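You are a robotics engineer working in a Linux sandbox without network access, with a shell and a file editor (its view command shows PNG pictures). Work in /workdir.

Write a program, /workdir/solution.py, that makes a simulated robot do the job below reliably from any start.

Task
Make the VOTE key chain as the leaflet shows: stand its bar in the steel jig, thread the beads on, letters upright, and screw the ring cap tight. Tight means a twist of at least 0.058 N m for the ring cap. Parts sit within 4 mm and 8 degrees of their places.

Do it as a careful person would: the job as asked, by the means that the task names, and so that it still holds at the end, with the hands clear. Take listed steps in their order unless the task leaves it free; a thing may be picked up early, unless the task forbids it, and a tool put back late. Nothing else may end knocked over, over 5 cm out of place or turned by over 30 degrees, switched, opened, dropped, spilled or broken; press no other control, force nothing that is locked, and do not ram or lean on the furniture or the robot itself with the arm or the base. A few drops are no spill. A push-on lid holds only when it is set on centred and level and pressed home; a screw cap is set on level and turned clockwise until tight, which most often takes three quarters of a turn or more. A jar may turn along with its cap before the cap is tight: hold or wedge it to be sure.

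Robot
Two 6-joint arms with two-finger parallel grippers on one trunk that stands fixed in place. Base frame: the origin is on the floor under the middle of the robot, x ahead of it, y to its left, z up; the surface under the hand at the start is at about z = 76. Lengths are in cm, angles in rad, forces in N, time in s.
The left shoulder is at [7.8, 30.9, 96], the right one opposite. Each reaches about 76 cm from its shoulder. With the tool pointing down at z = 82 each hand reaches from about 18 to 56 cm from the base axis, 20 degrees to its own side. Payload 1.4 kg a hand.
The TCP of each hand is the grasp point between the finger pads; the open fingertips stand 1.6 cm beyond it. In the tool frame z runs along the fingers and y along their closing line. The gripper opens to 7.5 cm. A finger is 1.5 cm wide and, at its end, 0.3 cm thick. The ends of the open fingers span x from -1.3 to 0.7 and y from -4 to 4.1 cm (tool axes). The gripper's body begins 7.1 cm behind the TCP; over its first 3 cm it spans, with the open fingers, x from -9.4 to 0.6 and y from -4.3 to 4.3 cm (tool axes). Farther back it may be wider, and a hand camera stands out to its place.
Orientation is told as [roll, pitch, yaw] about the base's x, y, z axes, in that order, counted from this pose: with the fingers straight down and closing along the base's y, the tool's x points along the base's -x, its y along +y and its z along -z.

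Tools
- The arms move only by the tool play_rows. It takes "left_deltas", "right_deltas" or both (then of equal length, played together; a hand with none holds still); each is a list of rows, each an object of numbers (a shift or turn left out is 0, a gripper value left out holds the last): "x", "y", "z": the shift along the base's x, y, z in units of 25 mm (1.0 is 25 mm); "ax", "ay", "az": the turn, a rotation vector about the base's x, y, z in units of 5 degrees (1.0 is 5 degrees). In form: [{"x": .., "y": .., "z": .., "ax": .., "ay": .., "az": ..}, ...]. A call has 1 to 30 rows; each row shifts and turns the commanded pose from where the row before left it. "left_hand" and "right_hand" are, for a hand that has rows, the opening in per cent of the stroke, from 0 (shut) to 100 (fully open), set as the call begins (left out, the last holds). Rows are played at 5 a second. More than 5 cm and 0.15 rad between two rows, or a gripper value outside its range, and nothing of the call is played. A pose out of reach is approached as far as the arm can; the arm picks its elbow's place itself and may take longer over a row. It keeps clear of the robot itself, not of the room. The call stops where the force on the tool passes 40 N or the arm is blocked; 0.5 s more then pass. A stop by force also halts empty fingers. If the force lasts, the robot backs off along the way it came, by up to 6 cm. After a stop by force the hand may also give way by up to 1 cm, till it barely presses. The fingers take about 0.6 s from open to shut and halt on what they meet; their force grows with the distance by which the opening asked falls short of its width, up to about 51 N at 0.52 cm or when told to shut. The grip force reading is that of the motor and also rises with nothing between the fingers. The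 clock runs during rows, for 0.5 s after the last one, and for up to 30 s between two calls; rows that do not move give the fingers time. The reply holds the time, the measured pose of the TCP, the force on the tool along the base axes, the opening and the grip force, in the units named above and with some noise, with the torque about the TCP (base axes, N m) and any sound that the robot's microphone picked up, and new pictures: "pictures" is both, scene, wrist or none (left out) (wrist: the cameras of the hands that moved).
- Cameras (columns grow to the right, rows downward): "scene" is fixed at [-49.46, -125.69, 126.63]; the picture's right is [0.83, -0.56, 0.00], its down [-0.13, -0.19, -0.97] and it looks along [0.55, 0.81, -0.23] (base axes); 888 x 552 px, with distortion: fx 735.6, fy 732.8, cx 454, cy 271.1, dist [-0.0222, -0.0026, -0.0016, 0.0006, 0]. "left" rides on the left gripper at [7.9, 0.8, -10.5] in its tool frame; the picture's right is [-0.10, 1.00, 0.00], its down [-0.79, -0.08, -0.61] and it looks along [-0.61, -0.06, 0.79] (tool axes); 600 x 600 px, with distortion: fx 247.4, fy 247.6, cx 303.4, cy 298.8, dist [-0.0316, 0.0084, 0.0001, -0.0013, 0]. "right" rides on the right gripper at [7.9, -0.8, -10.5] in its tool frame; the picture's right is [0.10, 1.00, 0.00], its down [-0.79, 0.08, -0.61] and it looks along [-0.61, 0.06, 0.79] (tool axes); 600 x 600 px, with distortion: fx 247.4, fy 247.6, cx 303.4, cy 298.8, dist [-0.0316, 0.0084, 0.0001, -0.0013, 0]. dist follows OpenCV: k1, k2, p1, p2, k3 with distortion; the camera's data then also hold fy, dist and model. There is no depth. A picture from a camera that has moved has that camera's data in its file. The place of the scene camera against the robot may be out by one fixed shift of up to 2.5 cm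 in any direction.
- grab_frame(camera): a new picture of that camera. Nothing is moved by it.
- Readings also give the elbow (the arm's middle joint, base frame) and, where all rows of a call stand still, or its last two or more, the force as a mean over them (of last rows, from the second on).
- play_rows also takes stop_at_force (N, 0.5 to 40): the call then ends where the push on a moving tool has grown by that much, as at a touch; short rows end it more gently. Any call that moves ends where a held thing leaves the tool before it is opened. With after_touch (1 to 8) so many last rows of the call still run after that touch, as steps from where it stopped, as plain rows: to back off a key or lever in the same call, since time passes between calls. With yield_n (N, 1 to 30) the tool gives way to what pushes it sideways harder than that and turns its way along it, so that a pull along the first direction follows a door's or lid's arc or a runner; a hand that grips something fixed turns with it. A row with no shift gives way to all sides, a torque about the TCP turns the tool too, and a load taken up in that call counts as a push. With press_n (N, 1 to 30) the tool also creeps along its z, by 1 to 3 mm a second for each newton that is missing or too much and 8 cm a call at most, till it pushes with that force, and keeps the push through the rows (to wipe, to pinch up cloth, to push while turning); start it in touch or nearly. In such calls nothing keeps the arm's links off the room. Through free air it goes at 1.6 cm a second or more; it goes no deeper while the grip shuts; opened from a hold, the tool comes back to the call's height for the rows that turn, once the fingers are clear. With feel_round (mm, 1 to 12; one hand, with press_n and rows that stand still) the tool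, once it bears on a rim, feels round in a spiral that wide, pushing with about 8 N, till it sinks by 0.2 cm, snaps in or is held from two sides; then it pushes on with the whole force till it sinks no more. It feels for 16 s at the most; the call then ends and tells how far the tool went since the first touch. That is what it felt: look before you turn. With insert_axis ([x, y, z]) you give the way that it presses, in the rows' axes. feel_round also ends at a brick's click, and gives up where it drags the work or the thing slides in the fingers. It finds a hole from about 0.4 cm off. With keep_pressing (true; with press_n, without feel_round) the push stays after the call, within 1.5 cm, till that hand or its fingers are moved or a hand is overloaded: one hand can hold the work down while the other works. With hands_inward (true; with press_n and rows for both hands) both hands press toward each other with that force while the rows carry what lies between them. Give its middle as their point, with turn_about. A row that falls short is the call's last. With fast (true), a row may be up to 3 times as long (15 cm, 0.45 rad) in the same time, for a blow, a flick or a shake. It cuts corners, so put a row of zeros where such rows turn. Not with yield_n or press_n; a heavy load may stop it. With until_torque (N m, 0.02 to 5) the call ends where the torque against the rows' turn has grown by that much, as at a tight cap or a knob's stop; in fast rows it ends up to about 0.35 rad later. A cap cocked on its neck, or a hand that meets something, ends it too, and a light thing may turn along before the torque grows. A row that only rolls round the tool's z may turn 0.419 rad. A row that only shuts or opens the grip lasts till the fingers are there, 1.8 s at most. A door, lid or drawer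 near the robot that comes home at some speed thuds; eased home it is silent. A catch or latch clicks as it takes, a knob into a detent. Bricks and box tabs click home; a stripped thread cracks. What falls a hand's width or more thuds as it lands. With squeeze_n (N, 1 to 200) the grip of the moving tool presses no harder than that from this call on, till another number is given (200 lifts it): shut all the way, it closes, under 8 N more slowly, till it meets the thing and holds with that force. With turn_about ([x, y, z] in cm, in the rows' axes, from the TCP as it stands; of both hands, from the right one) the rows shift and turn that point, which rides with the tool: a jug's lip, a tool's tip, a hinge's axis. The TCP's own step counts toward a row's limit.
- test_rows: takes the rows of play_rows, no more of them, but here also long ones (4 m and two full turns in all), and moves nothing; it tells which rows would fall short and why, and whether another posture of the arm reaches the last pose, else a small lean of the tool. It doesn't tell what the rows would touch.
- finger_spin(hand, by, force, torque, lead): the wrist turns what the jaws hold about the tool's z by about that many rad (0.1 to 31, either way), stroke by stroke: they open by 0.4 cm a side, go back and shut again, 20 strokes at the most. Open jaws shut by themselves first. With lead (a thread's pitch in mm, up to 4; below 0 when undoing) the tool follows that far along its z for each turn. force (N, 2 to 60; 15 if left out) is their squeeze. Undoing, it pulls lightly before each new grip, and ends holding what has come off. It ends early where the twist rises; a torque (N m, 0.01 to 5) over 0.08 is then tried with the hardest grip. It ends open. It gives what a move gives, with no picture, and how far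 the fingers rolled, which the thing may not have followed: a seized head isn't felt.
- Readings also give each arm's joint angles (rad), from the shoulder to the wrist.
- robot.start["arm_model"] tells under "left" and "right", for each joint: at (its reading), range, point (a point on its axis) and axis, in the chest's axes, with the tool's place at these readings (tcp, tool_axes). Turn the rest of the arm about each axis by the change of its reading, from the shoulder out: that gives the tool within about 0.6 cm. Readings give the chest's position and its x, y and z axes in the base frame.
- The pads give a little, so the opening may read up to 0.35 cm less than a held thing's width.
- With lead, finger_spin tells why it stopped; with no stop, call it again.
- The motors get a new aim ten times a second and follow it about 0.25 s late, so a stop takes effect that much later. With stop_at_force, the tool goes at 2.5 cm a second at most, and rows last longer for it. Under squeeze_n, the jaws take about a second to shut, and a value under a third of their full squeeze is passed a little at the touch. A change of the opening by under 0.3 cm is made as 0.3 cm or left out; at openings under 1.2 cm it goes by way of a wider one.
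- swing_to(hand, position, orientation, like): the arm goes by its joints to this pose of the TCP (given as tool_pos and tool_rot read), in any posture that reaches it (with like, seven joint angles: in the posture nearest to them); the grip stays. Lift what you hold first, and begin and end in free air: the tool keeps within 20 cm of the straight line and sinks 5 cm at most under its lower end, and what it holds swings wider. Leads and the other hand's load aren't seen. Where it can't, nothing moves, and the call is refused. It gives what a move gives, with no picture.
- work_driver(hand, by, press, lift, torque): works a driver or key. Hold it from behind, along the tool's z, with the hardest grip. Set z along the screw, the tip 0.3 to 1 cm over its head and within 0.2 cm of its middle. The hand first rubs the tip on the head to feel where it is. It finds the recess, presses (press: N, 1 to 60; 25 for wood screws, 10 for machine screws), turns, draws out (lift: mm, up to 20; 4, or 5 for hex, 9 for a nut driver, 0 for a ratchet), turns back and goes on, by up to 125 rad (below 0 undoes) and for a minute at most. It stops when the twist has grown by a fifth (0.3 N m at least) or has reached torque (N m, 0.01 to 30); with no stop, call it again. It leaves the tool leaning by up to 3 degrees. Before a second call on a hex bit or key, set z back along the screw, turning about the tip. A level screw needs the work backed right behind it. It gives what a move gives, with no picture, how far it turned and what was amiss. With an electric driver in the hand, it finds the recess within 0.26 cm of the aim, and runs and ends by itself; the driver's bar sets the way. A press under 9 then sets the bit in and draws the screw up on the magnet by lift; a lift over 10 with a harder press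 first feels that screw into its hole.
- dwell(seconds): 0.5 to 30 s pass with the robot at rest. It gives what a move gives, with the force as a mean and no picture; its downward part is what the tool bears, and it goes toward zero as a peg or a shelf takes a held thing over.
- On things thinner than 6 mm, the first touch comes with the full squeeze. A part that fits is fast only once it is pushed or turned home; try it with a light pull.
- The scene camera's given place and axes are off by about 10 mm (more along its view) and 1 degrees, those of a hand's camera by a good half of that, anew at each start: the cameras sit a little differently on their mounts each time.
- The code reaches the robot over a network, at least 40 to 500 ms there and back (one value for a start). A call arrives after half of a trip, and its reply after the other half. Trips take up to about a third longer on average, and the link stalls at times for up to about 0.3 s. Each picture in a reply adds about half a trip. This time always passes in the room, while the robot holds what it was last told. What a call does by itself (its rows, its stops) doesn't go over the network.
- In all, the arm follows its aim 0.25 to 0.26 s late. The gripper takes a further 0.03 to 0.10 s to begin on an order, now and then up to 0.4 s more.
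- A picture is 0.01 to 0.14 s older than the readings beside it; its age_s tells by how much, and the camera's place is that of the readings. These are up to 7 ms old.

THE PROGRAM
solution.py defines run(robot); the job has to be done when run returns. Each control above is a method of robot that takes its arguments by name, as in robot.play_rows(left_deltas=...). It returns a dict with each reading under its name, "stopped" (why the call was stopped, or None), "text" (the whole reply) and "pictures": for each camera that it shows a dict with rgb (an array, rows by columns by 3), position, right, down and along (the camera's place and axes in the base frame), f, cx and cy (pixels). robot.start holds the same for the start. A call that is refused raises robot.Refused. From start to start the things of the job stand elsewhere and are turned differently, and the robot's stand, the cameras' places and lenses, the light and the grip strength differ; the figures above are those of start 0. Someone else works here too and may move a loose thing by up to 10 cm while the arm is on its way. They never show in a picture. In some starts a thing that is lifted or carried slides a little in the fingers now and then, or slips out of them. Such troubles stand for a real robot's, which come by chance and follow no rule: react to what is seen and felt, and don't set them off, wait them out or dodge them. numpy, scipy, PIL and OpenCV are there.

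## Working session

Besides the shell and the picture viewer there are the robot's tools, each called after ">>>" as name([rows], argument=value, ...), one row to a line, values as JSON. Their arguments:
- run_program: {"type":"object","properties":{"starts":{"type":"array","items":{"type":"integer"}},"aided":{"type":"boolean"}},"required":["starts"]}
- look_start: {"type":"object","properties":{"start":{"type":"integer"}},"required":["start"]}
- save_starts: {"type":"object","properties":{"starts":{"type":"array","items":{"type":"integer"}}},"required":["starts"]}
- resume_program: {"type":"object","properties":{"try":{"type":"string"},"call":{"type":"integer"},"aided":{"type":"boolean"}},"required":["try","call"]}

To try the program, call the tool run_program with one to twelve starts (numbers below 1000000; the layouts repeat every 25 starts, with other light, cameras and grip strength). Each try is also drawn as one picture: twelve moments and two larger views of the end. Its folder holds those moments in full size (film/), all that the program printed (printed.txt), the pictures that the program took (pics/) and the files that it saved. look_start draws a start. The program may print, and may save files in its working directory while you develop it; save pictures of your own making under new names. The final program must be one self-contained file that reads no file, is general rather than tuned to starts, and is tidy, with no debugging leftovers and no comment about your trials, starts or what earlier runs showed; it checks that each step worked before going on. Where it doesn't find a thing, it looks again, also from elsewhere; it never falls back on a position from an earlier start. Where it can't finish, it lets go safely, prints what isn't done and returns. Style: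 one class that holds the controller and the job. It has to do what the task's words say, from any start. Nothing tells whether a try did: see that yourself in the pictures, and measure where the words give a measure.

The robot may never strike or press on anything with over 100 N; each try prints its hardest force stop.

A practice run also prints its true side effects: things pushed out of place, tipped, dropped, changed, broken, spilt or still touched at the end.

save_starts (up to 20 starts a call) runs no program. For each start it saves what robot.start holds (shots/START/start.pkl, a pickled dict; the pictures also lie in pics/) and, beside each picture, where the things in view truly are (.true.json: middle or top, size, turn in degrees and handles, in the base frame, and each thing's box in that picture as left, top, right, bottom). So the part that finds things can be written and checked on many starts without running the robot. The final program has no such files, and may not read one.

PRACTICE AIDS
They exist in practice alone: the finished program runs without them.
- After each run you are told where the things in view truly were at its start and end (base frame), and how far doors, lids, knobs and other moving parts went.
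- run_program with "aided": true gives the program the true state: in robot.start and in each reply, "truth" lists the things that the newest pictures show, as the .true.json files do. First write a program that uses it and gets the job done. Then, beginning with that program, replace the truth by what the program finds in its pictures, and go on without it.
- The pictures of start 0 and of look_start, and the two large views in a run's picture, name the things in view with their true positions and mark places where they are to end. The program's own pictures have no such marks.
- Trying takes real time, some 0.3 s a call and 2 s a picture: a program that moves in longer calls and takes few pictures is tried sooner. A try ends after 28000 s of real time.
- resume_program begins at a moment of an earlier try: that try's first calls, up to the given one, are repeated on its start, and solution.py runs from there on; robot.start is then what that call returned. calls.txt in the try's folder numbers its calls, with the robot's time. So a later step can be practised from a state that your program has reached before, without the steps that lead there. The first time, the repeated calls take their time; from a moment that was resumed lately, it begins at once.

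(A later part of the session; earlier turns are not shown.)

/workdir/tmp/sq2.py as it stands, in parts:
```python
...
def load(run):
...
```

View /workdir/tmp/b.jpg

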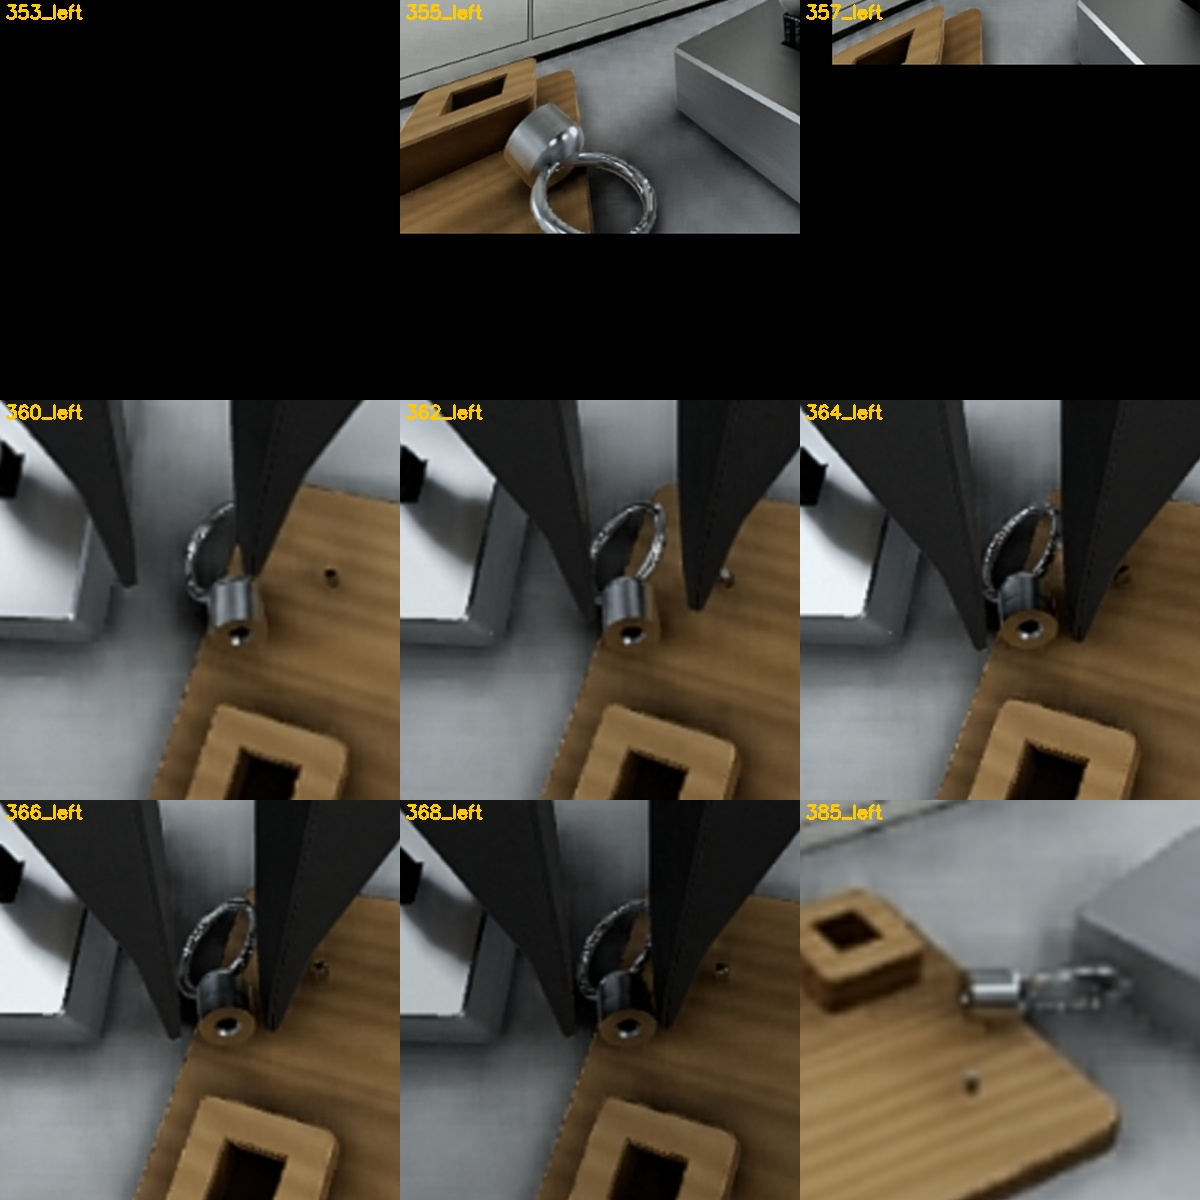

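```bash
cd /workdir; cat dev/p4.py dev/p5.py
```

```text
# ---------------------------------------------------------------- the controller and the job

class KeyChainJob:
    def __init__(self, robot):
        self.robot = robot
        self.reply = robot.start
        self.mount = {hand: inv(reading_pose(robot.start, hand)) @ camera_pose(robot.start["pictures"][hand])
                      for hand in HANDS}
        self.lens = {hand: lens_of(robot.start["pictures"][hand]) for hand in HANDS}
        self.size = robot.start["pictures"]["right"]["rgb"].shape[:2]
        self.errors = {hand: np.zeros(len(ARM_ERROR)) for hand in HANDS}
        self.level = np.eye(4)
        self.command = {hand: reading_pose(robot.start, hand) for hand in HANDS}
        self.lead = {hand: np.zeros(3) for hand in HANDS}
        self.bias = {hand: np.zeros(3) for hand in HANDS}
        self.high, self.views, self.pairs = [], [], []
        self.board = self.edge = self.leaflet = self.bare = None
        self.parts, self.misses = {}, []
        self.load = dict.fromkeys(HANDS)
        self.mounted, self.placed, self.turns_left = [], 0, dict.fromkeys(LETTERS, 4)
        self.turned, self.tight = 0.0, False
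        self.attempt, self.setbacks = (None, None), collections.Counter()
        self.random = np.random.default_rng(0)

    # ------------------------------------------------------------ where the hands are

    def eye(self, hand):
        return nudged(self.mount[hand], self.errors[hand][6:])

    def joints(self, hand):
        return joints_for(reading_pose(self.reply, hand), hand)

    def tool_at(self, hand, q):
        """The true pose of the fingers where the joints read q."""
        return shifted(self.level @ arm_chain(q + joint_error(q, hand, self.errors[hand]), hand)[1], self.bias[hand])

    def tool(self, hand):
        return self.tool_at(hand, self.joints(hand))

    def joints_to_read(self, hand, T):
        """What the joints read with the fingers truly at T, or None out of reach."""
        q = joints_for(inv(self.level) @ shifted(T, -self.bias[hand]), hand)
        return None if q is None else q - joint_error(q, hand, self.errors[hand])

    def slack(self, hand, T):
        """How far the arm is from a joint's end or the robot's body with the fingers at T; negative out of reach."""
        q = self.joints_to_read(hand, T)
        least = -1.0 if q is None else min(((q - JOINT_LOW) * LOW_WEIGHT).min(), (JOINT_HIGH - q).min())
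        return least if least < -0.1 or (gap := body_gap(q, hand)) >= 3.0 else min(least, 0.05 * gap)

    def width(self, hand):
        return self.reply[hand + "_width"]

    # ------------------------------------------------------------ moving

    def play(self, paths, widths=None, **options):
        """Commands a list of poses, as they are read, for each hand; tells why it stopped, if it did."""
        count = max(map(len, paths.values()))
        rows = {}
        for hand, path in paths.items():
            poses = [self.command[hand]] + path + path[-1:] * (count - len(path))
            steps = [between(a, b) / np.repeat([rad(5), 2.5], 3) for a, b in zip(poses, poses[1:])]
            rows[hand] = [dict(zip(("ax", "ay", "az", "x", "y", "z"), map(float, step))) for step in steps]
            self.command[hand] = path[-1]
        for hand, width in (widths or {}).items():
            options[hand + "_hand"] = float(np.clip(100 * width / STROKE, 0, 100))
        for first in range(0, count, 30):
            deltas = {hand + "_deltas": rows[hand][first:first + 30] for hand in rows}
            self.reply = self.robot.play_rows(**deltas, **options)
            if why := self.reply["stopped"] or "out of reach" * ("out of reach" in self.reply["text"]):
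                break
        for hand in paths:
            reading = reading_pose(self.reply, hand)
            if why or norm(between(reading, self.command[hand])[3:]) > 2.5:
                self.command[hand], self.lead[hand] = reading, np.zeros(3)
        return why

    def move(self, paths, widths=None, **options):
        """Plays paths along which nothing should be met."""
        if why := self.play(paths, widths, **options):
            raise RuntimeError("a move was cut short: %s" % why)

    def grip(self, hand, width, **options):
        self.move({hand: [self.command[hand]]}, {hand: width}, **options)

    def joint_path(self, hand, stops, step=3.5):
        """Poses, as they are read, along straight lines in the joints from here through these joint angles."""
        # The arm's own command drifts from the sum of the rows, so it is reckoned anew from the reading.
        self.command[hand] = nudged(self.command[hand], 0.7 * between(self.command[hand], reading_pose(self.reply, hand)))
        path, q = [], joints_for(self.command[hand], hand)
        q = self.joints(hand) if q is None else q
        for goal in stops:
            fine = [arm_chain(a, hand)[1] for a in np.linspace(q, goal, 13)]
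            longest = max(max(norm(d[3:]) / step, norm(d[:3]) / 0.135) for d in map(between, fine, fine[1:]))
            path += [arm_chain(a, hand)[1] for a in np.linspace(q, goal, int(12 * longest) + 2)[1:]] + fine[-1:]
            q = goal
        self.lead[hand], self.bias[hand] = np.zeros(3), np.zeros(3)
        # A nearly straight arm takes longer to come to rest.
        return path + path[-1:] * (4 if q[2] < 1.0 else 0)

    def line_path(self, hand, stops, step):
        """Poses, as they are read, that take the fingers straight through these true poses."""
        path = [self.command[hand]]
        for T in stops:
            if self.slack(hand, T) < -0.02:
                raise RuntimeError("the way leads out of the arm's reach")
            start = path[-1]
            way = between(start, shifted(arm_chain(self.joints_to_read(hand, T), hand)[1], self.lead[hand]))
            count = int(max(norm(way[3:]) / step, norm(way[:3]) / 0.11)) + 1
            path += [nudged(start, way * k / count) for k in range(1, count + 1)]
        return path[1:]

    def slide(self, hand, *stops, step=0.5, **options):
        self.move({hand: self.line_path(hand, stops, step)}, **options)

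    def lower(self, hand, T, rise=0.6, step=0.3, landed=False, up=UP):
        """After a move down, brings the fingers down onto T with the lead that the joints' friction then needs."""
        trail = self.command[hand][:3, 3] - reading_pose(self.reply, hand)[:3, 3]
        self.lead[hand] = np.clip(self.lead[hand] + [0.7, 0.7, 0.0 if landed else 0.7] * (trail - self.lead[hand]), -0.6, 0.6)
        self.slide(hand, shifted(T, rise * up), T, step=step)

    def obstacles(self, without=()):
        """Boxes that cover the bench and what stands on it."""
        boxes = [box(self.edge, (39.7, 0.0, -2.5), (80.0, 300.0, 5.0)), box(self.board, -BOARD[2] / 2 * UP, BOARD),
                 box(self.board, BLOCK_AT + BLOCK[2] / 2 * UP, BLOCK),
                 box(self.leaflet, (4.85, 0.0, 15.5), (10.0, LEAFLET[0] + 1.5, 32.0)),
                 box(self.edge, (apply(inv(self.edge), self.leaflet[:3, 3])[0] + 20.0, 0.0, 15.0), (20.0, 300.0, 30.0))]
        boxes += [box(self.board, peg + 0.2 * UP, (0.35, 0.35, 0.5)) for peg in PEGS]
        for name, T in self.parts.items():
            if name not in without and not self.is_held(name):
                boxes += [box(T, *solid) for solid in SOLIDS[kind_of(name)]]
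        return boxes

    def is_held(self, name):
        return any(load is not None and load.name == name for load in self.load.values())

    def balls(self, hand, T, width):
        """The centres and radii of balls that cover a hand at T, its forearm and its load."""
        centres, radii = hand_balls(hand, T, width)
        if (load := self.load[hand]) is None:
            return centres, radii
        corners = apply(T @ load.T, corners_of(load.name))
        return np.vstack([centres, corners]), np.r_[radii, np.zeros(len(corners))]

    def other_balls(self, hand):
        """Balls for a hand to keep off: the other hand, and wide ones round its elbow, where the robot wants more room."""
        other = OTHER[hand]
        centres, radii = thinned(*self.balls(other, self.tool(other), self.width(other)))
        root, elbow, forearm, _ = arm_chain(self.joints(other), other)[0]
        arm = np.vstack([np.linspace(root, elbow, 6), np.linspace(elbow, forearm, 6)[1:4]])
        return np.vstack([centres, arm]), np.r_[radii, [6.5] * len(arm)]

    def room(self, hand, T, width, boxes, other=None):
        """The least gap that the hand at T leaves to these boxes and to the balls of the other hand."""
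        centres, radii = self.balls(hand, T, width)
        gap = clearance(centres, radii, boxes, 3.0)
        if other is not None:
            centres, radii = thinned(centres, radii)
            gap = min(gap, (distance.cdist(centres, other[0]) - radii[:, None] - other[1]).min() - 2.0)
        return gap

    def withdraw(self, hand):
        """Draws a hand off what it is near, by the way that leaves it the most room: straight on, or a little and then up."""
        T, boxes, other = self.tool(hand), self.obstacles(), self.other_balls(hand)
        back, inward = -T[:3, 2], unit((shoulder(hand) - T[:3, 3]) * [1, 1, 0])

        def stops_along(first, then):
            return [shifted(T, min(far, 1.4) * first + max(far - 1.4, 0.0) * then) for far in (0.4, 0.8, 1.4, 2.4, 4.0)]

        def merit(stops):
            gaps = [min(self.room(hand, stop, self.width(hand), boxes, other), 2.0) for stop in stops]
            reach = min(self.slack(hand, stops[2]), self.slack(hand, stops[-1]))
            return gaps[-1] + sum(gap + 20 * min(gap, 0.1) for gap in gaps) + 0.05 * stops[-1][2, 3] - 50 * (reach < 0.02)

        ways = unit(np.array([UP, back, back + UP, back * [1, 1, 0.01], inward + UP, inward]))
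        stops = max([stops_along(way, then) for way in ways for then in (way, UP)], key=merit)
        self.slide(hand, stops[2], stops[-1])

    def route(self, hand, goal, width):
        """Joint angles through which the hand gets to goal with room around it and its load, or None."""
        boxes, other, start = self.obstacles(), self.other_balls(hand), self.tool(hand)
        ends = [(T[:3, 3], self.room(hand, T, width, boxes, other)) for T in (start, goal)]
        if ends[1][1] < 0:
            return None

        def is_free(q):
            T = self.tool_at(hand, q)
            wanted = min([1.5] + [gap - 0.2 + 0.15 * norm(T[:3, 3] - end) for end, gap in ends])
            return self.room(hand, T, width, boxes, other) >= wanted and body_gap(q, hand) > 0.4

        def leg_is_free(a, b):
            return all(map(is_free, np.linspace(a, b, int(np.abs(b - a) @ LEVERS / 1.5) + 2)[1:-1]))

        vias = [pose(aim(-0.3 * SIDE[hand], 0.4), [x, 20.0 * SIDE[hand], 98.0]) for x in (30.0, 40.0)]
        for T in (start, goal):
            high = max(97 - T[2, 3], 2)
            vias += [shifted(T, by) for by in ([0, 0, 4], [0, 0, 10], [-3, 0, 8], [-6, 0, high], [-12, 0, 6], -6 * T[:3, 2])]
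        stops = [self.joints(hand), self.joints_to_read(hand, goal)]
        vias = [self.joints_to_read(hand, T) for T in vias if self.slack(hand, T) > 0.02]
        for _ in range(3):
            stops += filter(is_free, vias)
            # A leg counts by its length, and for more where a load that slipped would miss the table.
            places = apply(inv(self.edge), [self.tool_at(hand, q)[:3, 3] for q in stops])
            overhang = np.maximum(3.0 - places[:, 0], 0.0) * (self.load[hand] is not None)
            costs = distance.cdist(stops, stops, w=LEVERS ** 2) + 1.0 + 2 * (overhang + overhang[:, None])
            if way := cheapest_way(costs, lambda a, b: leg_is_free(stops[a], stops[b])):
                return [stops[k] for k in way]
            shares = self.random.choice([0.0, 0.0, 0.3, 0.7, 1.0, 1.0], (50, 1))
            vias = stops[0] + shares * (stops[1] - stops[0]) + 0.3 * self.random.standard_normal((50, 6))
            vias = np.clip(vias, JOINT_LOW + 0.1 / LOW_WEIGHT, JOINT_HIGH - 0.1)
        return None

    def try_travel(self, hand, goal, width=None):
        """Takes a hand to goal through free air, sending the other hand aside if need be; False with no free way."""
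        if self.slack(hand, goal) < 0:
            return False
        span = max(self.width(hand), width or 0.0)
        if self.room(hand, goal, span, [], self.other_balls(hand)) < 1.0 or (way := self.route(hand, goal, span)) is None:
            self.park(OTHER[hand])
            if width is not None and width < span:
                self.grip(hand, span := width)
            way = self.route(hand, goal, span)
        if way is not None:
            self.move({hand: self.joint_path(hand, way)}, None if width is None else {hand: width})
        return way is not None

    def travel(self, hand, goal, width=None):
        if not self.try_travel(hand, goal, width):
            raise RuntimeError("no free way for the %s hand" % hand)

    def park(self, hand):
        goal = pose(aim(0.0, 0.35), [30.0, 42.0 * SIDE[hand], 97.0])
        if norm(self.tool(hand)[:3, 3] - goal[:3, 3]) > 2:
            way = self.route(hand, goal, self.width(hand))
            if way is not None:
                self.move({hand: self.joint_path(hand, way)})

    # ------------------------------------------------------------ looking

    def snap(self, hand):
        """A picture from a hand's camera, placed by the arm's readings."""
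        picture = self.robot.grab_frame(camera=hand)["pictures"][hand]
        q = joints_for(camera_pose(picture) @ inv(self.mount[hand]), hand)
        return self.located(Record(hand=hand, rgb=picture["rgb"], lens=self.lens[hand], q=q, mount=self.mount[hand]))

    def located(self, view):
        """The view with its pose and the mask of what both hands leave clear, as their poses are now known."""
        hand, other = view.hand, OTHER[view.hand]
        view.T = self.tool_at(hand, view.q) @ self.eye(hand)
        past_other = hand_mask(view.lens, inv(self.tool(other)) @ view.T, self.width(other), self.size)
        view.clear = hand_mask(view.lens, self.eye(hand), self.width(hand), self.size) & cv2.erode(past_other, None)
        return view

    def viewpoint(self, hand, target, reach, dislike, other=None):
        """The cost and the pose from which a hand's camera best sees target, given a dislike of each line of sight."""
        eye, width, here = self.eye(hand), self.width(hand), self.tool(hand)
        mask = cv2.erode(hand_mask(self.lens[hand], eye, width, self.size), np.ones((51, 51), np.uint8))
        boxes, options = self.obstacles() + [box(self.edge, (40.0, 0.0, 2.5), (80.0, 300.0, 5.0))], []
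        for yaw, pitch, below in itertools.product(heading(target - shoulder(hand)) + rad(np.arange(-90, 91, 15)),
                                                   rad([-10, 5, 20, 35, 48, 60]), rad([0, 12, 24, 36])):
            R = aim(yaw, pitch)
            sight = eye[:3, :3] @ [0.0, -np.sin(below), np.cos(below)]
            if sample(mask, project(Record(lens=self.lens[hand], T=eye), eye[:3, 3] + sight)) < 1:
                continue
            sight = R @ sight
            cost = dislike(sight)
            for far in (1.0, 1.25, 1.6, 2.1):
                T = pose(R, target - reach * far * sight - R @ eye[:3, 3])
                way = 0.1 * norm(T[:3, :3] - here[:3, :3]) + norm(T[:3, 3] - here[:3, 3]) / 100
                options.append((far + cost + way, T))
        for cost, T in sorted(options, key=lambda option: option[0]):
            if self.slack(hand, T) > 0.06 and self.room(hand, T, width, boxes, other) > 1.5:
                return cost, T
        return np.inf, None

    def inspect(self, target, count, hands=HANDS, reach=13.0, slope=rad(60), apart=0.7, corner=None):
        """New views of a place from different sides; given the heading of a square's corner, views onto its corners."""
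        def dislike(sight):
            novelty = min([angle_between(sight, target - view.T[:3, 3]) for view in views] + [apart])
            askance = 0.0 if corner is None else abs(wrap(heading(sight) - corner, np.pi / 2))
            return 0.8 * abs(dip(sight) - slope) - 2 * novelty + 4 * askance + is_hidden(target, sight, boxes)

        views, boxes = [], self.obstacles()
        for _ in range(count):
            options = [(*self.viewpoint(hand, target, reach, dislike), hand) for hand in hands]
            for _, T, hand in sorted(options, key=lambda option: option[0] + 2 * (self.load[option[2]] is not None)):
                if T is not None and self.try_travel(hand, T):
                    views.append(self.snap(hand))
                    break
        return views

    # ------------------------------------------------------------ getting to know the bench

    def take_in(self, views, spreads):
        """Adds views to those of the bench, learns the arms' errors from them all and finds the board."""
        for view in views:
            view.features = find_features(view)
            self.pairs += [(len(self.views), k, *shared) for k, known in enumerate(self.views)
                           if (shared := match_features(view, known))]
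            self.views.append(view)
        self.shift_views(inv(self.level))
        adjust(self.views, self.pairs, self.errors, spreads)
        board = find_board(self.high)
        if board is None:
            raise RuntimeError("the board is not to be seen")
        board, score = fit(board_model, views_of(self.views, board[:3, 3], 16, 4.0), board, blurs=(0.15, 0.1))
        if score < 0.15:
            raise RuntimeError("the board is no longer where it was")
        self.board = pose(rz(heading(board[:3, 0])), [*board[:2, 3], TABLE + BOARD[2]])
        self.level = self.board @ inv(board)
        self.shift_views(self.level)

    def shift_views(self, T):
        for view in self.views:
            view.T = T @ view.T

    def tiles(self, centre=None, radius=np.inf):
        """The middles of square tiles that cover the bench round the board, or their part round centre."""
        board, front = (apply(inv(self.edge), T[:3, 3]) for T in (self.board, self.leaflet))
        xs, ys = np.arange(TILE / 2, front[0] + 9, TILE), board[1] + np.arange(-36, 27, TILE)
        tiles = apply(self.edge, list(itertools.product(xs, ys, [0.8])))
        leaflet = self.obstacles()[3:4]
        return [tile for tile in tiles if clearance(tile[None], 0.0, leaflet) > -1.5
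                and (centre is None or np.hypot(*(tile - centre)[:2]) < radius)]

    def scan(self):
        """Pictures of the bench from high up, with both wrists turned many ways."""
        views = []
        for right, left in SCAN:
            goals = {hand: pose(aim(rad(yaw), rad(pitch)), [x, y, z])
                     for hand, (x, y, z, yaw, pitch) in zip(HANDS, (right, left))}
            if self.leaflet is None:
                paths = {hand: self.joint_path(hand, [self.joints_to_read(hand, goals[hand])]) for hand in HANDS}
                self.move(paths, dict.fromkeys(HANDS, STROKE))
                views += [self.snap(hand) for hand in HANDS]
            else:
                views += [self.snap(hand) for hand in HANDS if self.try_travel(hand, goals[hand])]
        return views

    def map_bench(self):
        """Finds the table's edge, the leaflet, the jig and the bar, which the hands have to keep clear of."""
        self.edge, self.bare = find_table(self.high)
        leaflet = find_leaflet(self.high, triangulate(self.views, self.pairs), self.board)
        if leaflet is None:
            raise RuntimeError("the leaflet is not to be seen")
        self.leaflet, known = leaflet, self.parts.get("jig")
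        jig, score = find_jig(self.views, self.tiles(), not self.placed, [] if known is None else [known])
        if score < 0.3:
            raise RuntimeError("the jig is not to be seen")
        if known is not None and jig[:3, 0] @ known[:3, 0] < 0:
            jig = jig @ pose(rz(np.pi))
        stack = ORDER[:self.placed]
        self.parts = {name: jig @ inv(known) @ T if name in stack else T
                      for name, T in self.parts.items() if name in stack or self.is_held(name)}
        self.parts["jig"] = jig
        self.identify(self.views, [apply(self.board, BLOCK_AT + 1.5 * UP)], 0.3, ["bar"])
        if "bar" in self.parts and norm(self.parts["bar"][:3, 3] - apply(self.board, BLOCK_AT)) < 0.6:
            self.parts["bar"] = pose(self.board[:3, :3], self.parts["bar"][:3, 3])

    def close_views(self):
        """Pictures of the board and the jig from nearby."""
        jig, views = self.parts["jig"][:3, 3], []
        along = sorted((apply(self.board, (x, y, 0.0)) for x, y in ((-9, -4), (-5, 3), (0, -4), (5, 3), (11, -2))),
                       key=lambda place: place[1])
        for place in along[::-1]:
            views += self.inspect(place, 2, ("left",), reach=15.0, slope=rad(50))
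        self.park("left")
        for place in along[2::-1] + [jig]:
            views += self.inspect(place, 2, ("right",), reach=15.0, slope=rad(50))
        return views + self.inspect(jig + 9 * UP, 3, ("right",), reach=15.0, slope=rad(20), apart=1.0)

    def survey(self):
        """Looks the whole bench over; the same pictures calibrate the arms."""
        known = [body_of(name, T) for name, T in self.parts.items() if name in ORDER[self.placed:] and not self.is_held(name)]
        self.high, self.views, self.pairs = self.scan(), [], []
        self.take_in(self.high, (20, 12, 8, 5, 3, 2, 1.5, 1, 0.7, 0.5, 0.5, 0.5))
        self.map_bench()
        self.take_in(self.close_views(), (6, 4, 3, 2, 1.5, 1, 0.7, 0.5, 0.5))
        self.map_bench()
        # The topmost part that is still to be seen on the jig tells how far the work has got.
        while self.placed and not self.check_seated(ORDER[self.placed - 1], [], 0.25 if self.placed > len(self.mounted) else 0.2):
            self.placed -= 1
            self.mounted = self.mounted[:self.placed]
            del self.parts[ORDER[self.placed]]
        name = ORDER[min(self.placed, len(BEADS) + 1)]
        doubtful = self.look_for(known, [self.high, self.views])
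        # A part that slipped out of the fingers over the jig may have fallen into its seat.
        if not self.is_held(name) and any(lost.endswith(name.split()[-1]) for lost in self.missing()):
            twin = self.parts.get(name)
            if self.check_seated(name, [], 0.33) and twin is not None:
                self.parts["last round"] = twin
        if self.missing():
            board, views = apply(inv(self.edge), self.board[:3, 3]), []
            for side in (22, 14, 6, -2, -10, -20, -30):
                views += self.inspect(apply(self.edge, board + (0.0, side, 0.0)), 3, reach=19.0)
            doubtful += self.look_for([], [views])
        for find in best_first(doubtful):
            self.enter(find, 0.19)

    # ------------------------------------------------------------ finding the parts

    def missing(self):
        return [name for name in ORDER if name not in self.parts]

    def is_vacant(self, place):
        boxes = self.obstacles()
        return clearance(place[None], 0.0, boxes[3:5] + boxes[5 + len(PEGS):]) > 0.35

    def recognise(self, kinds, views, place):
        """The find that fits the views best at a place; it counts for less where the fingers have shut in vain."""
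        finds, doubt = [], 0.04 * sum(norm(place - miss) < 1.2 for miss in self.misses)
        for kind in kinds:
            if all(find.score < 0.5 for find in finds):
                T, score = search(kind, views, place)
                finds.append(Record(kind=kind, T=T, place=place, score=score - doubt - 0.06 * (kind == "round")))
        return best_first(finds)[0]

    def enter(self, find, least):
        """Takes a find for a missing part if it is at least that good; tells whether it did."""
        names = [name for name in self.missing() if name.endswith(find.kind)]
        if not names or find.score < least or not self.is_vacant(body_of(find.kind, find.T)):
            return False
        self.parts[names[0]] = squared_up(find.kind, find.T)
        return True

    def identify(self, views, places, least, names=ORDER):
        """Enters the missing parts that the views show at these places; gives the finds left in doubt."""
        doubtful = []
        for place in places:
            wanted, boxes = {name.split()[-1] for name in names if name not in self.parts}, self.obstacles()
            if wanted and self.is_vacant(place):
                open_views = [view for view in views if not is_hidden(place, place - view.T[:3, 3], boxes)]
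                seen = max(views_of(open_views, place, 6), views_of(views, place, 3), key=len)
                if len(seen) > 1 and (kinds := [kind for kind in kinds_for(colour_at(seen, place)) if kind in wanted]):
                    find = self.recognise(kinds, seen, place)
                    doubtful += [] if self.enter(find, least) else [find]
        return doubtful

    def look_for(self, places, batches):
        """Searches these places and then the bench in batches of views, looks closer where in doubt, and gives what stays so."""
        doubtful, tried = self.identify(batches[-1], places, 0.42), list(places)
        areas = [(self.tiles(), (0.0, BOARD[2]), 20), (self.tiles(self.parts["jig"][:3, 3], 1.3 * TILE), (JIG[2],), 3)]
        for views in batches:
            if self.missing():
                places = [T[:3, 3] for tiles, heights, count in areas
                          for T in sweep(lump_model, views, tiles, [np.eye(3)], heights, 0.2, 1.0)[:count]]
                places = [place for place in places if all(norm(place - other) > 0.5 for other in tried)]
                tried += places
                doubtful += self.identify(batches[-1], places, 0.42)
        for find in [find for find in best_first(doubtful) if find.score > 0.18 and self.is_vacant(find.place)][:6]:
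            if self.missing() and self.is_vacant(find.place):
                doubtful += self.identify(self.inspect(find.place, 3), [find.place], 0.35)
        return doubtful

    def find_again(self, name):
        """Looks at a part that was put down, since it may have settled another way."""
        place, kind = body_of(name, self.parts[name]), name.split()[-1]
        views = self.inspect(place, 3)
        del self.parts[name]
        if len(views) > 1:
            T = search(kind, views, place)[0]
            find = self.recognise([kind], aligned(model_of(name), views, T), body_of(name, T))
            self.enter(find, {"cube": 0.35, "round": 0.18}.get(kind_of(name), 0.26))

    def confirm(self, name, hand, within=0.5):
        """Sets a hand's pose right against a resting part; False where its camera should show that part and doesn't."""
        T, view = self.parts[name], self.snap(hand)
        shift = misplacement(view, Record(model=resting_model(name, T), T=T, point=np.zeros(3)), within, within)
        if shift is None:
            return is_hidden(body_of(name, T), body_of(name, T) - view.T[:3, 3], self.obstacles([name])[5 + len(PEGS):])
        self.bias[hand] = self.bias[hand] + shift
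        return True
```

```bash
cd /workdir; cat dev/wrap.py dev/sol_dev.py; python3 - <<'E'
import glob,json,numpy as np
fs=sorted(glob.glob('/workdir/runs/058_start237/pics/*.json'),key=lambda f:int(f.split('/')[-1].split('_')[0]))
for f in fs:
    n=int(f.split('/')[-1].split('_')[0])
    if 370<n<530 and 'left' in f:
        j=json.load(open(f)); print(f.split('/')[-1][:-10],np.round(j['position'],0),end='; ')
E
```

```text
import os; os.environ['OMP_NUM_THREADS']='1'; os.environ['OPENBLAS_NUM_THREADS']='1'
import sys,time,pickle,traceback,glob; sys.path.insert(0,'/workdir/dev')
import main as M
from main import *
cv2.setNumThreads(1)
np.set_printoptions(suppress=True,precision=2,linewidth=200)
K6=np.array([57.3]*3+[1]*3)
NAMES={'V':'blue v bead','O':'silver o bead','T':'red t bead','E':'gold e bead','round':'round bead','cap':'ring cap','jig':'beading jig','bar':'key chain bar'}
S=Record(calls=0,depth=0,t=0,truth=[],all={},ov=0,draw=False,f=None,snaps=0,ck=False,job=None)
def log(*a):
    if S.f is None: S.f=open('log.txt','a')
    print('%4d %6.1f c%5.1f'%(S.calls,S.t,time.process_time()),'  '*S.depth,*a,file=S.f,flush=True)
def draw(v,model,T,half,n=200,c=None,T0=None):
    c=T[:3,3] if c is None else c
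    d=unit(c-v.T[:3,3]); r=unit(np.cross(d,UP)); dn=np.cross(d,r); g=np.linspace(-half,half,n)
    im=cv2.remap(v.rgb,project(v,c+g[None,:,None]*r+g[:,None,None]*dn).astype(np.float32),None,cv2.INTER_CUBIC)
    for TT,col in ((T0,(255,0,255)),(T,(0,255,0))):
      if model and TT is not None:
        rows=model(apply(inv(TT),v.T[:3,3])); L=(apply(TT,rows[:,:3])-v.T[:3,3])@np.array([r,dn,d]).T
        uv=(L[:,:2]/L[:,2:]*norm(c-v.T[:3,3])+half)/(2*half)*(n-1)
        for p in uv[::2 if col[0] else 1]:
            if abs(p).max()<3000: cv2.circle(im,tuple(np.int32(p*16)),10,col,-1,cv2.LINE_AA,4)
    return im
def mname(m): return getattr(m,'__name__',None) or m.func.__name__+str(m.args)
_fit=M.fit
def fit_logged(model,views,T,*a,**k):
    R,s=_fit(model,views,T,*a,**k)
    if model is board_model and len(views)>10: log('BOARD s=%.2f'%s,between(T,R)*K6,np.array([agreement(model,close_ups([v],R[:3,3],16,0.1),R,R[None,:3,:3],R[None,:3,3])[0] for v in views]))
    if S.draw and sys._getframe(1).f_code.co_name not in('<listcomp>','<genexpr>','search','best_fit','find_jig'):
        p=model(apply(inv(R),views[0].T[:3,3]))[:,:3]; mid=(p.min(0)+p.max(0))/2; half=norm(p-mid,axis=1).max()+0.7
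        S.ov+=1; ims=[draw(v,model,R,half,220,apply(R,mid),T) for v in views[:3]]
        im=np.ascontiguousarray(np.hstack(ims)); cv2.putText(im,'%d %.2f'%(S.ov,s),(3,14),0,0.5,(255,120,0),1,cv2.LINE_AA)
        cv2.imwrite('ov%03d.jpg'%S.ov,im[:,:,::-1],[cv2.IMWRITE_JPEG_QUALITY,92])
        log('fit ov%d'%S.ov,mname(model),''.join(v.hand[0] for v in views),'s=%.2f'%s,'turn',between(T,R)[:3]*57.3,'shift',apply(R,mid)-apply(T,mid))
    return R,s
M.fit=fit_logged
_track=M.track
def track_logged(model,view,T,shifts,*a,**k):
    d,s=_track(model,view,T,shifts,*a,**k); R=shifted(T,d)
    if S.draw:
        mid,half=extent(model,view,R); S.ov+=1
        im=np.ascontiguousarray(draw(view,model,R,half+0.7,220,apply(R,mid),T)); cv2.putText(im,'%d %.2f'%(S.ov,s),(3,14),0,0.5,(255,120,0),1,cv2.LINE_AA)
        cv2.imwrite('ov%03d.jpg'%S.ov,im[:,:,::-1],[cv2.IMWRITE_JPEG_QUALITY,92])
        log('fit ov%d'%S.ov,mname(model)[:22],view.hand[0],'s=%.2f'%s,'turn 0.0','shift',d*10,'rda',sight_axes(view,apply(T,mid))@d*10)
    return d,s
M.track=track_logged
S.drops=[]; RNG=np.random.default_rng()
def drop(f,k):
    h='left' if 'left_deltas' in k else 'right'; l=S.job.load[h]; rows=k[h+'_deltas']
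    if l is None or l.seated or l.name not in S.drops or len(k)>1 or len(rows)<4 or RNG.random()>0.4*(1+9*(l.name=='bar')) or (l.name=='bar' and sys._getframe(4).f_code.co_name!='try_travel'): return f(**k)
    S.drops.remove(l.name); n=int(RNG.integers(len(rows)//2 if l.name=='bar' else 1,len(rows)))
    f(**{h+'_deltas':rows[:n]}); f(**{h+'_deltas':[{}]*3,h+'_hand':min(100,(S.job.width(h)+1.2)*100/STROKE)})
    r=dict(f(**{h+'_deltas':[{}]*3,h+'_hand':0.0})); r['stopped']='the held thing left the tool'; log('!! DROP',l.name,r[h+'_tool_pos']); print('DROP',l.name,r[h+'_tool_pos'])
    return r
class Proxy:
    def __init__(s,robot): s.r=robot; s.start=robot.start; s.Refused=robot.Refused; s.note(robot.start)
    def note(s,r):
        S.t=r.get('time_s',S.t)
        if r.get('truth'):
            S.truth=[t for t in r['truth'] if 'centre' in t]
            for t in S.truth: S.all[t['name'],tuple(np.round(np.array(t['centre'][:2])/2))]=t
    def __getattr__(s,n):
        f=getattr(s.r,n)
        def g(**k):
            r=drop(f,k) if n=='play_rows' and S.drops else f(**k); S.calls+=1; s.note(r)
            if n!='grab_frame':
                h='left' if 'left_deltas' in k and 'right_deltas' not in k else k.get('hand','right')
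                if S.draw or r.get('stopped'): log('>',n[:4],h[0],len(k.get(h+'_deltas',[])),{a:(round(b,2) if isinstance(b,float) else b) for a,b in k.items() if 'deltas' not in a} or '','p',np.array(r[h+'_tool_pos']),'tr',np.round((S.job.command[h][:3,3]-r[h+'_tool_pos'])*10).astype(int) if S.job else '','F',np.array(r[h+'_wrist_force']),'M',np.array(r[h+'_ft_torque']),'w',r[h+'_width'],r[h+'_finger_force'],r.get('stopped') or '',[l for l in r['text'].split('\n') if 'sound' in l or 'hear' in l] or '')
            elif S.draw: log('>snap',k['camera'])
            return r
        return g
def tr(name):
    return [t for t in S.truth if t['name']==NAMES[name.split()[-1]]]
def trs(*names): return ' | '.join('%s %s y%s t%s'%(n,np.array(t['centre']),t.get('yaw'),t.get('tilt')) for n in names for t in tr(n))
def brief(x):
    if isinstance(x,np.ndarray):
        if x.shape==(4,4): return '[%s z%s]'%(x[:3,3],x[:3,2])
        return str(x) if x.size<7 else 'arr'
    if isinstance(x,(list,tuple)): return '(%s)'%','.join(map(brief,x)) if len(x)<4 or isinstance(x[0],str) else 'list%d'%len(x)
    if isinstance(x,Record): return '{%s}'%' '.join('%s=%s'%(k,brief(v)) for k,v in vars(x).items() if k in('hand','key','grasp','to','final','opening','name','cost','kind','score','place'))
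    if isinstance(x,set): return "set"
    if isinstance(x,float): return '%.2f'%x
    return mname(x) if callable(x) else str(x)
QUIET={'judge_distance','missing','is_vacant','enter','located','seat','skew','mark_shift','outlook','whim','snap','eye','joints','tool_at','tool','joints_to_read','slack','width','play','joint_path','line_path','obstacles','is_held','room','other_balls','effort','holds_at','held_pose','carrying','snap','slide','tiles','travel','route','viewpoint','anchored','settle','grip','spots','try_travel','move','shift_views','backward','lower','inspect','balls','holds','bar_tip','tried','run','work'}
def wrapm(n,f):
    def g(self,*a,**k):
        log(n,*map(brief,a)); S.depth+=1
        if n=='survey': S.draw=False
        try: r=f(self,*a,**k)
        except Exception as e:
            if S.depth==1: log('!!',repr(e),'@','>'.join(x.name for x in traceback.extract_tb(e.__traceback__) if x.name!='g')); S.draw=True
            raise
        finally: S.depth-=1
        if r is not None and r is not True: log(' =',n,brief(r))
        if n in('see_load','confirm','sight_load') and S.truth:
            nm=self.load[a[0]].name if n!='confirm' else a[0]
            log('   truth',belief(self,nm,self.held_pose(a[0]) if n!='confirm' else self.parts[nm]),'|',belief(self,'bar',self.parts['bar']) if self.mounted else '')
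        if n=='survey':
            r0=compare(self); S.draw=True
        if n in('survey','thread','stand_bar','set_cap') and S.ck: save(self,n+str(len(self.mounted))+'_%d'%S.calls)
        if n in('thread','stand_bar','set_cap','screw_cap','square_up') and S.truth: log('   TRUTH',' | '.join(belief(self,m,self.parts[m]) for m in ['jig']+self.mounted))
        return r
    return g
for n,f in list(vars(KeyChainJob).items()):
    if callable(f) and not n.startswith('_') and n not in QUIET: setattr(KeyChainJob,n,wrapm(n,f))
def gauge(j):
    tb=[t for k,t in S.all.items() if k[0]=='bead board']
    if not tb: return None
    tb=tb[0]; dy=wrap(heading(j.board[:3,0])-rad(tb['yaw']),np.pi)
    return pose(rz(dy),j.board[:3,3]*[1,1,0])@pose(p=-np.array(tb['centre'])*[1,1,0])
def mid(n,T): return apply(T,{'bar':(0,0,6.4),'cap':(0,0,2.15),'jig':(0,0,-1.1)}.get(n,(0,0,0)))
def belief(j,n,T):
    if getattr(j,'G',None) is None or not tr(n): return ''
    t=min(tr(n),key=lambda t:norm(mid(n,T)-apply(j.G,t['centre'])))
    return '%s%s y%s t%s err%s dyaw%.0f tilt%.0f'%(n,np.array(t['centre']),t.get('yaw'),t.get('tilt'),np.round((mid(n,T)-apply(j.G,t['centre']))*10,1),np.degrees(wrap(heading(T[:3,0])-heading(j.G[:3,0])-rad(t.get('yaw') or 0),np.pi/2)),np.degrees(np.arccos(np.clip(T[2,2],-1,1))))
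_snap=KeyChainJob.snap
def snap(self,hand):
    v=_snap(self,hand)
    if S.draw:
        d=dict(vars(v)); d['rgb']=cv2.imencode('.png',v.rgb,[cv2.IMWRITE_PNG_COMPRESSION,1])[1]; d['clear']=cv2.imencode('.png',v.clear)[1]
        pickle.dump(dict(view=d,truth=S.truth,G=getattr(self,'G',None),parts=self.parts,load=self.load,tools={h:self.tool(h) for h in HANDS},widths={h:self.width(h) for h in HANDS},mounted=self.mounted),open('v%04d.pkl'%S.calls,'wb'))
    return v
KeyChainJob.snap=snap
def save(j,tag):
    d={k:v for k,v in vars(j).items() if k not in('robot','views','pairs','high')}
    d['reply']={k:v for k,v in d['reply'].items() if k!='pictures'}
    pickle.dump((d,S.calls,S.ov),open('ck_%s.pkl'%tag,'wb')); log('CHECKPOINT',tag,'call',S.calls)
def defaults(d):
    d.setdefault('mounted',[]); d.setdefault('lead',{h:np.zeros(3) for h in HANDS}); d.setdefault('calibrated',True)
    return dict(dict(misses=[],turns_left=dict.fromkeys(LETTERS,4),bias={h:np.zeros(3) for h in HANDS},placed=len(d['mounted']),turned=0.0,tight=False,attempt=(None,None),setbacks=collections.Counter(),random=np.random.default_rng(0)),**d)
def restore(robot,path):
    j=KeyChainJob.__new__(KeyChainJob); d,S.calls,ov=pickle.load(open(path,'rb')); vars(j).update(defaults(d)); j.views=[]; j.pairs=[]; j.high=[]
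    j.robot=Proxy(robot); S.job=j; S.ck=S.draw=True
    if 'right_tool_pos' in robot.start: j.reply=robot.start
    return j
def fresh(robot):
    S.ck=True
    S.job=KeyChainJob(Proxy(robot)); return S.job
def compare(j):
    tb=[t for k,t in S.all.items() if k[0]=='bead board']
    if not tb: return
    tb=tb[0]; dy=wrap(heading(j.board[:3,0])-rad(tb['yaw']),np.pi)
    G=pose(rz(dy),j.board[:3,3]*[1,1,0])@pose(p=-np.array(tb['centre'])*[1,1,0]); out=[]
    A,B=[],[]
    for n,T in j.parts.items():
        t=min((t['centre'] for k,t in S.all.items() if k[0]==NAMES[n.split()[-1]]),key=lambda c:norm(mid(n,T)-apply(G,c)),default=None)
        if t is not None and n!='cap' and norm(mid(n,T)-apply(G,t))<0.8: A+=[t]*(1+2*(n=='jig')); B+=[mid(n,T)]*(1+2*(n=='jig'))
    if len(A)>4 and np.ptp(np.array(A)[:,:2],axis=0).max()>8:
        A,B=np.array(A)*[1,1,0],np.array(B)*[1,1,0]; a,b=A-A.mean(0),B-B.mean(0)
        R=rz(np.arctan2(np.cross(a,b)[:,2].sum(),(a*b).sum())); G=pose(R,B.mean(0)-R@A.mean(0))
    for n,T in j.parts.items():
        c=apply(T,{'bar':(0,0,6.4),'cap':(0,0,2.15),'jig':(0,0,-1.1)}.get(n,(0,0,0)))
        e=min((c-apply(G,t['centre']) for k,t in S.all.items() if k[0]==NAMES[n.split()[-1]]),key=norm,default=np.full(3,9.))
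        out.append('%s %s'%(n,np.round(e*10).astype(int)))
    j.G=G; log('ERR mm',' '.join(out)); return ' '.join(out)
def guarded(f):
    def run(robot):
        try: f(robot)
        except Exception: log(traceback.format_exc()); print(traceback.format_exc()[-400:])
        print('calls',S.calls,'t %.0f cpu %.0f'%(S.t,time.process_time()))
    return run
import sys; sys.path.insert(0,'/workdir/dev')
from wrap import *
@guarded
def run(robot):
    j=fresh(robot)
    for _ in range(6):
        if j.tried(j.work): break
        j.tried(j.recover)
    j.tried(j.stand_clear); print('mounted',len(j.mounted),'tight',j.tight)
373 [ 24.  30. 104.]; 378 [ 39.  31. 104.]; 382 [ 30.   9. 101.]; 386 [ 32.  18. 104.]; 390 [ 33.  27. 104.]; 394 [24. 48. 98.]; 398 [ 27.  14. 100.]; 401 [41.  3. 89.]; 403 [42. 13. 89.]; 405 [37.  6. 89.]; 407 [48.  9. 89.]; 409 [48.  4. 89.]; 411 [39. -3. 86.]; 414 [35. -9. 90.]; 416 [42. -1. 89.]; 418 [49. -2. 87.]; 420 [52.  3. 86.]; 485 [35. 19. 92.]; 488 [47. 23. 94.]; 490 [48. 22. 91.]; 492 [47. 22. 89.]; 496 [47. 22. 92.]; 500 [ 39. -19.  83.]; 503 [ 39. -19.  84.]; 506 [ 39. -19.  83.]; 509 [ 39. -19.  83.]; 513 [ 37. -20.  83.]; 516 [ 37. -21.  84.]; 519 [ 37. -21.  84.]; 522 [ 37. -20.  83.]; 528 [ 34. -18.  82.]; 
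```

```bash
cd /workdir; python3 - <<'E'
import glob,json,numpy as np
fs=sorted(glob.glob('/workdir/runs/058_start237/pics/*.json'),key=lambda f:int(f.split('/')[-1].split('_')[0]))
for f in fs:
    n=int(f.split('/')[-1].split('_')[0])
    if 340<n<374:
        j=json.load(open(f)); print(f.split('/')[-1][:-5],np.round(j['position'],0),end='; ')
E
grep -a -n -i 'cap' runs/056_start124/log.txt | grep -a -E 'plan|pick|!!' | cut -c1-260; echo;  grep -a -n -i 'cap' runs/056_start137/log.txt | grep -a -E 'plan|pick|!!' | cut -c1-260; grep -a -h -E "^.{22} *pick cap" runs/04[068]_*/log.txt runs/056*/log.txt runs/03[234]*/log.txt | sed 's/.*pick cap//' | sed -E 's/,[-0-9,]*\)/)/' | sort | uniq -c; cat dev/capdry.py
```

```text
341_left [46. -4. 93.]; 345_right [ 35. -34. 100.]; 346_left [46. -4. 93.]; 348_right [ 40. -39.  90.]; 351_right [ 35. -23.  90.]; 353_right [ 37. -21.  90.]; 358_left [52. -5. 94.]; 360_left [52. -5. 91.]; 362_left [52. -5. 89.]; 364_left [52. -5. 89.]; 366_left [52. -5. 89.]; 371_right [ 24. -30. 104.]; 373_left [ 24.  30. 104.]; 1046: 400  797.4 c183.5      plan cap list24 91.60 set True
1048: 400  797.4 c188.0      pick cap right {key=(barrel,36,4) opening=1.88 cost=2.00}
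1078: 413  824.1 c188.9    !! RuntimeError('a move was cut short: stopped in row 7 (right hand): the held thing left the tool; the commanded pose is now the measured one') @ set_cap>fetch>pick>slide>move
1130: 496  984.4 c229.0      plan cap list24 91.60 set True
1132: 496  984.4 c234.5      pick cap right {key=(barrel,11,5) opening=2.48 cost=0.00}
1184: 518 1029.2 c241.4      plan cap list24 91.60 set True
1186: 518 1029.2 c245.0      pick cap right {key=(barrel,36,5) opening=2.48 cost=0.00}

908: 315  609.7 c155.0      plan cap list24 91.60 set True
910: 315  609.7 c162.6      pick cap left {key=(barrel,37,9) opening=1.88 cost=2.00}
940: 326  634.0 c163.3    !! RuntimeError('a move was cut short: stopped in row 1 (left hand): the held thing left the tool; the commanded pose is now the measured one') @ set_cap>fetch>pick>take_hold>grip>move
990: 410  789.2 c192.5      plan cap list24 91.60 set True
992: 410  789.2 c199.2      pick cap right {key=(rim,45,270,24) opening=3.96 cost=3.00}
1054: 436  834.8 c206.7      plan cap list24 91.60 set True
1056: 436  834.8 c209.3      pick cap right {key=(barrel,36,7) opening=2.48 cost=0.00}
      2  left {key=(barrel) opening=1.88 cost=0.50}
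      8  left {key=(barrel) opening=1.88 cost=2.00}
     22  left {key=(barrel) opening=2.48 cost=0.00}
      2  left {key=(rim) opening=3.96 cost=3.00}
      1  right {key=(barrel) opening=1.88 cost=0.50}
      7  right {key=(barrel) opening=1.88 cost=2.00}
     15  right {key=(barrel) opening=2.48 cost=0.00}
      1  right {key=(rim) opening=3.96 cost=3.00}
      2  right {key=(ring edges) opening=4.56 cost=0.00}
# cap-only dry run
from fake import *
import main
if '-n' in sys.argv:
    g=[o for o in main.grasps_for('cap') if o.key[0] not in('wire','rim')]; main.grasps_for('cap')[:]=g
for a in sys.argv[1:]:
    if a[0]=='-': continue
    j=load(int(a))
    if a=='21': j.parts['O']=pose(p=[55.7,3.0,77.65])
    mount_all(j); j.placed=7; j.screw_cap=lambda:None; T=j.parts['cap']
    print(a,'cap',T[:2,3].round(0),'tilt%.0f roll%.0f'%(np.degrees(np.arccos(T[2,2])),np.degrees(np.arcsin(T[2,0]))),'leaf%.1f'%clearance(T[None,:3,3],0.0,j.obstacles()[3:4],30),dry(j),flush=True)
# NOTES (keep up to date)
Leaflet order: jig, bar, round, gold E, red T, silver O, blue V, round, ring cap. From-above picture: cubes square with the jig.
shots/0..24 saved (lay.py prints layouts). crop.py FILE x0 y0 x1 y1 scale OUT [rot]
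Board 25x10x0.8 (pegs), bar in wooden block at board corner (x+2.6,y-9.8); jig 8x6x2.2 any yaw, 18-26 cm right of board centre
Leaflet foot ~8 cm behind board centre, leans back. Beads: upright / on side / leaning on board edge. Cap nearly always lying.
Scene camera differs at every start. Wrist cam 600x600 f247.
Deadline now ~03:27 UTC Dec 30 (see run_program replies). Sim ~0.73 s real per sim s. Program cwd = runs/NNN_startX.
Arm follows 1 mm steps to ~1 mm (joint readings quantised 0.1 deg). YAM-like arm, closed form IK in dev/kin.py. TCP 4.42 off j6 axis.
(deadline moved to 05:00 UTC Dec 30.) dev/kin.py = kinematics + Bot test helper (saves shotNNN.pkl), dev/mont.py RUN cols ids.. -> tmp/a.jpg
Reported wrist-cam poses are ~0.5-1 cm / 2-4 deg off. Truth 'box' is not usable for PnP. Wrist pics: gripper fills lower half (view rotated 180).
Leaflet leans back; beads/cap can be close to it -> pitch tool forward (fingers' straight side faces camera, tool +x).
```

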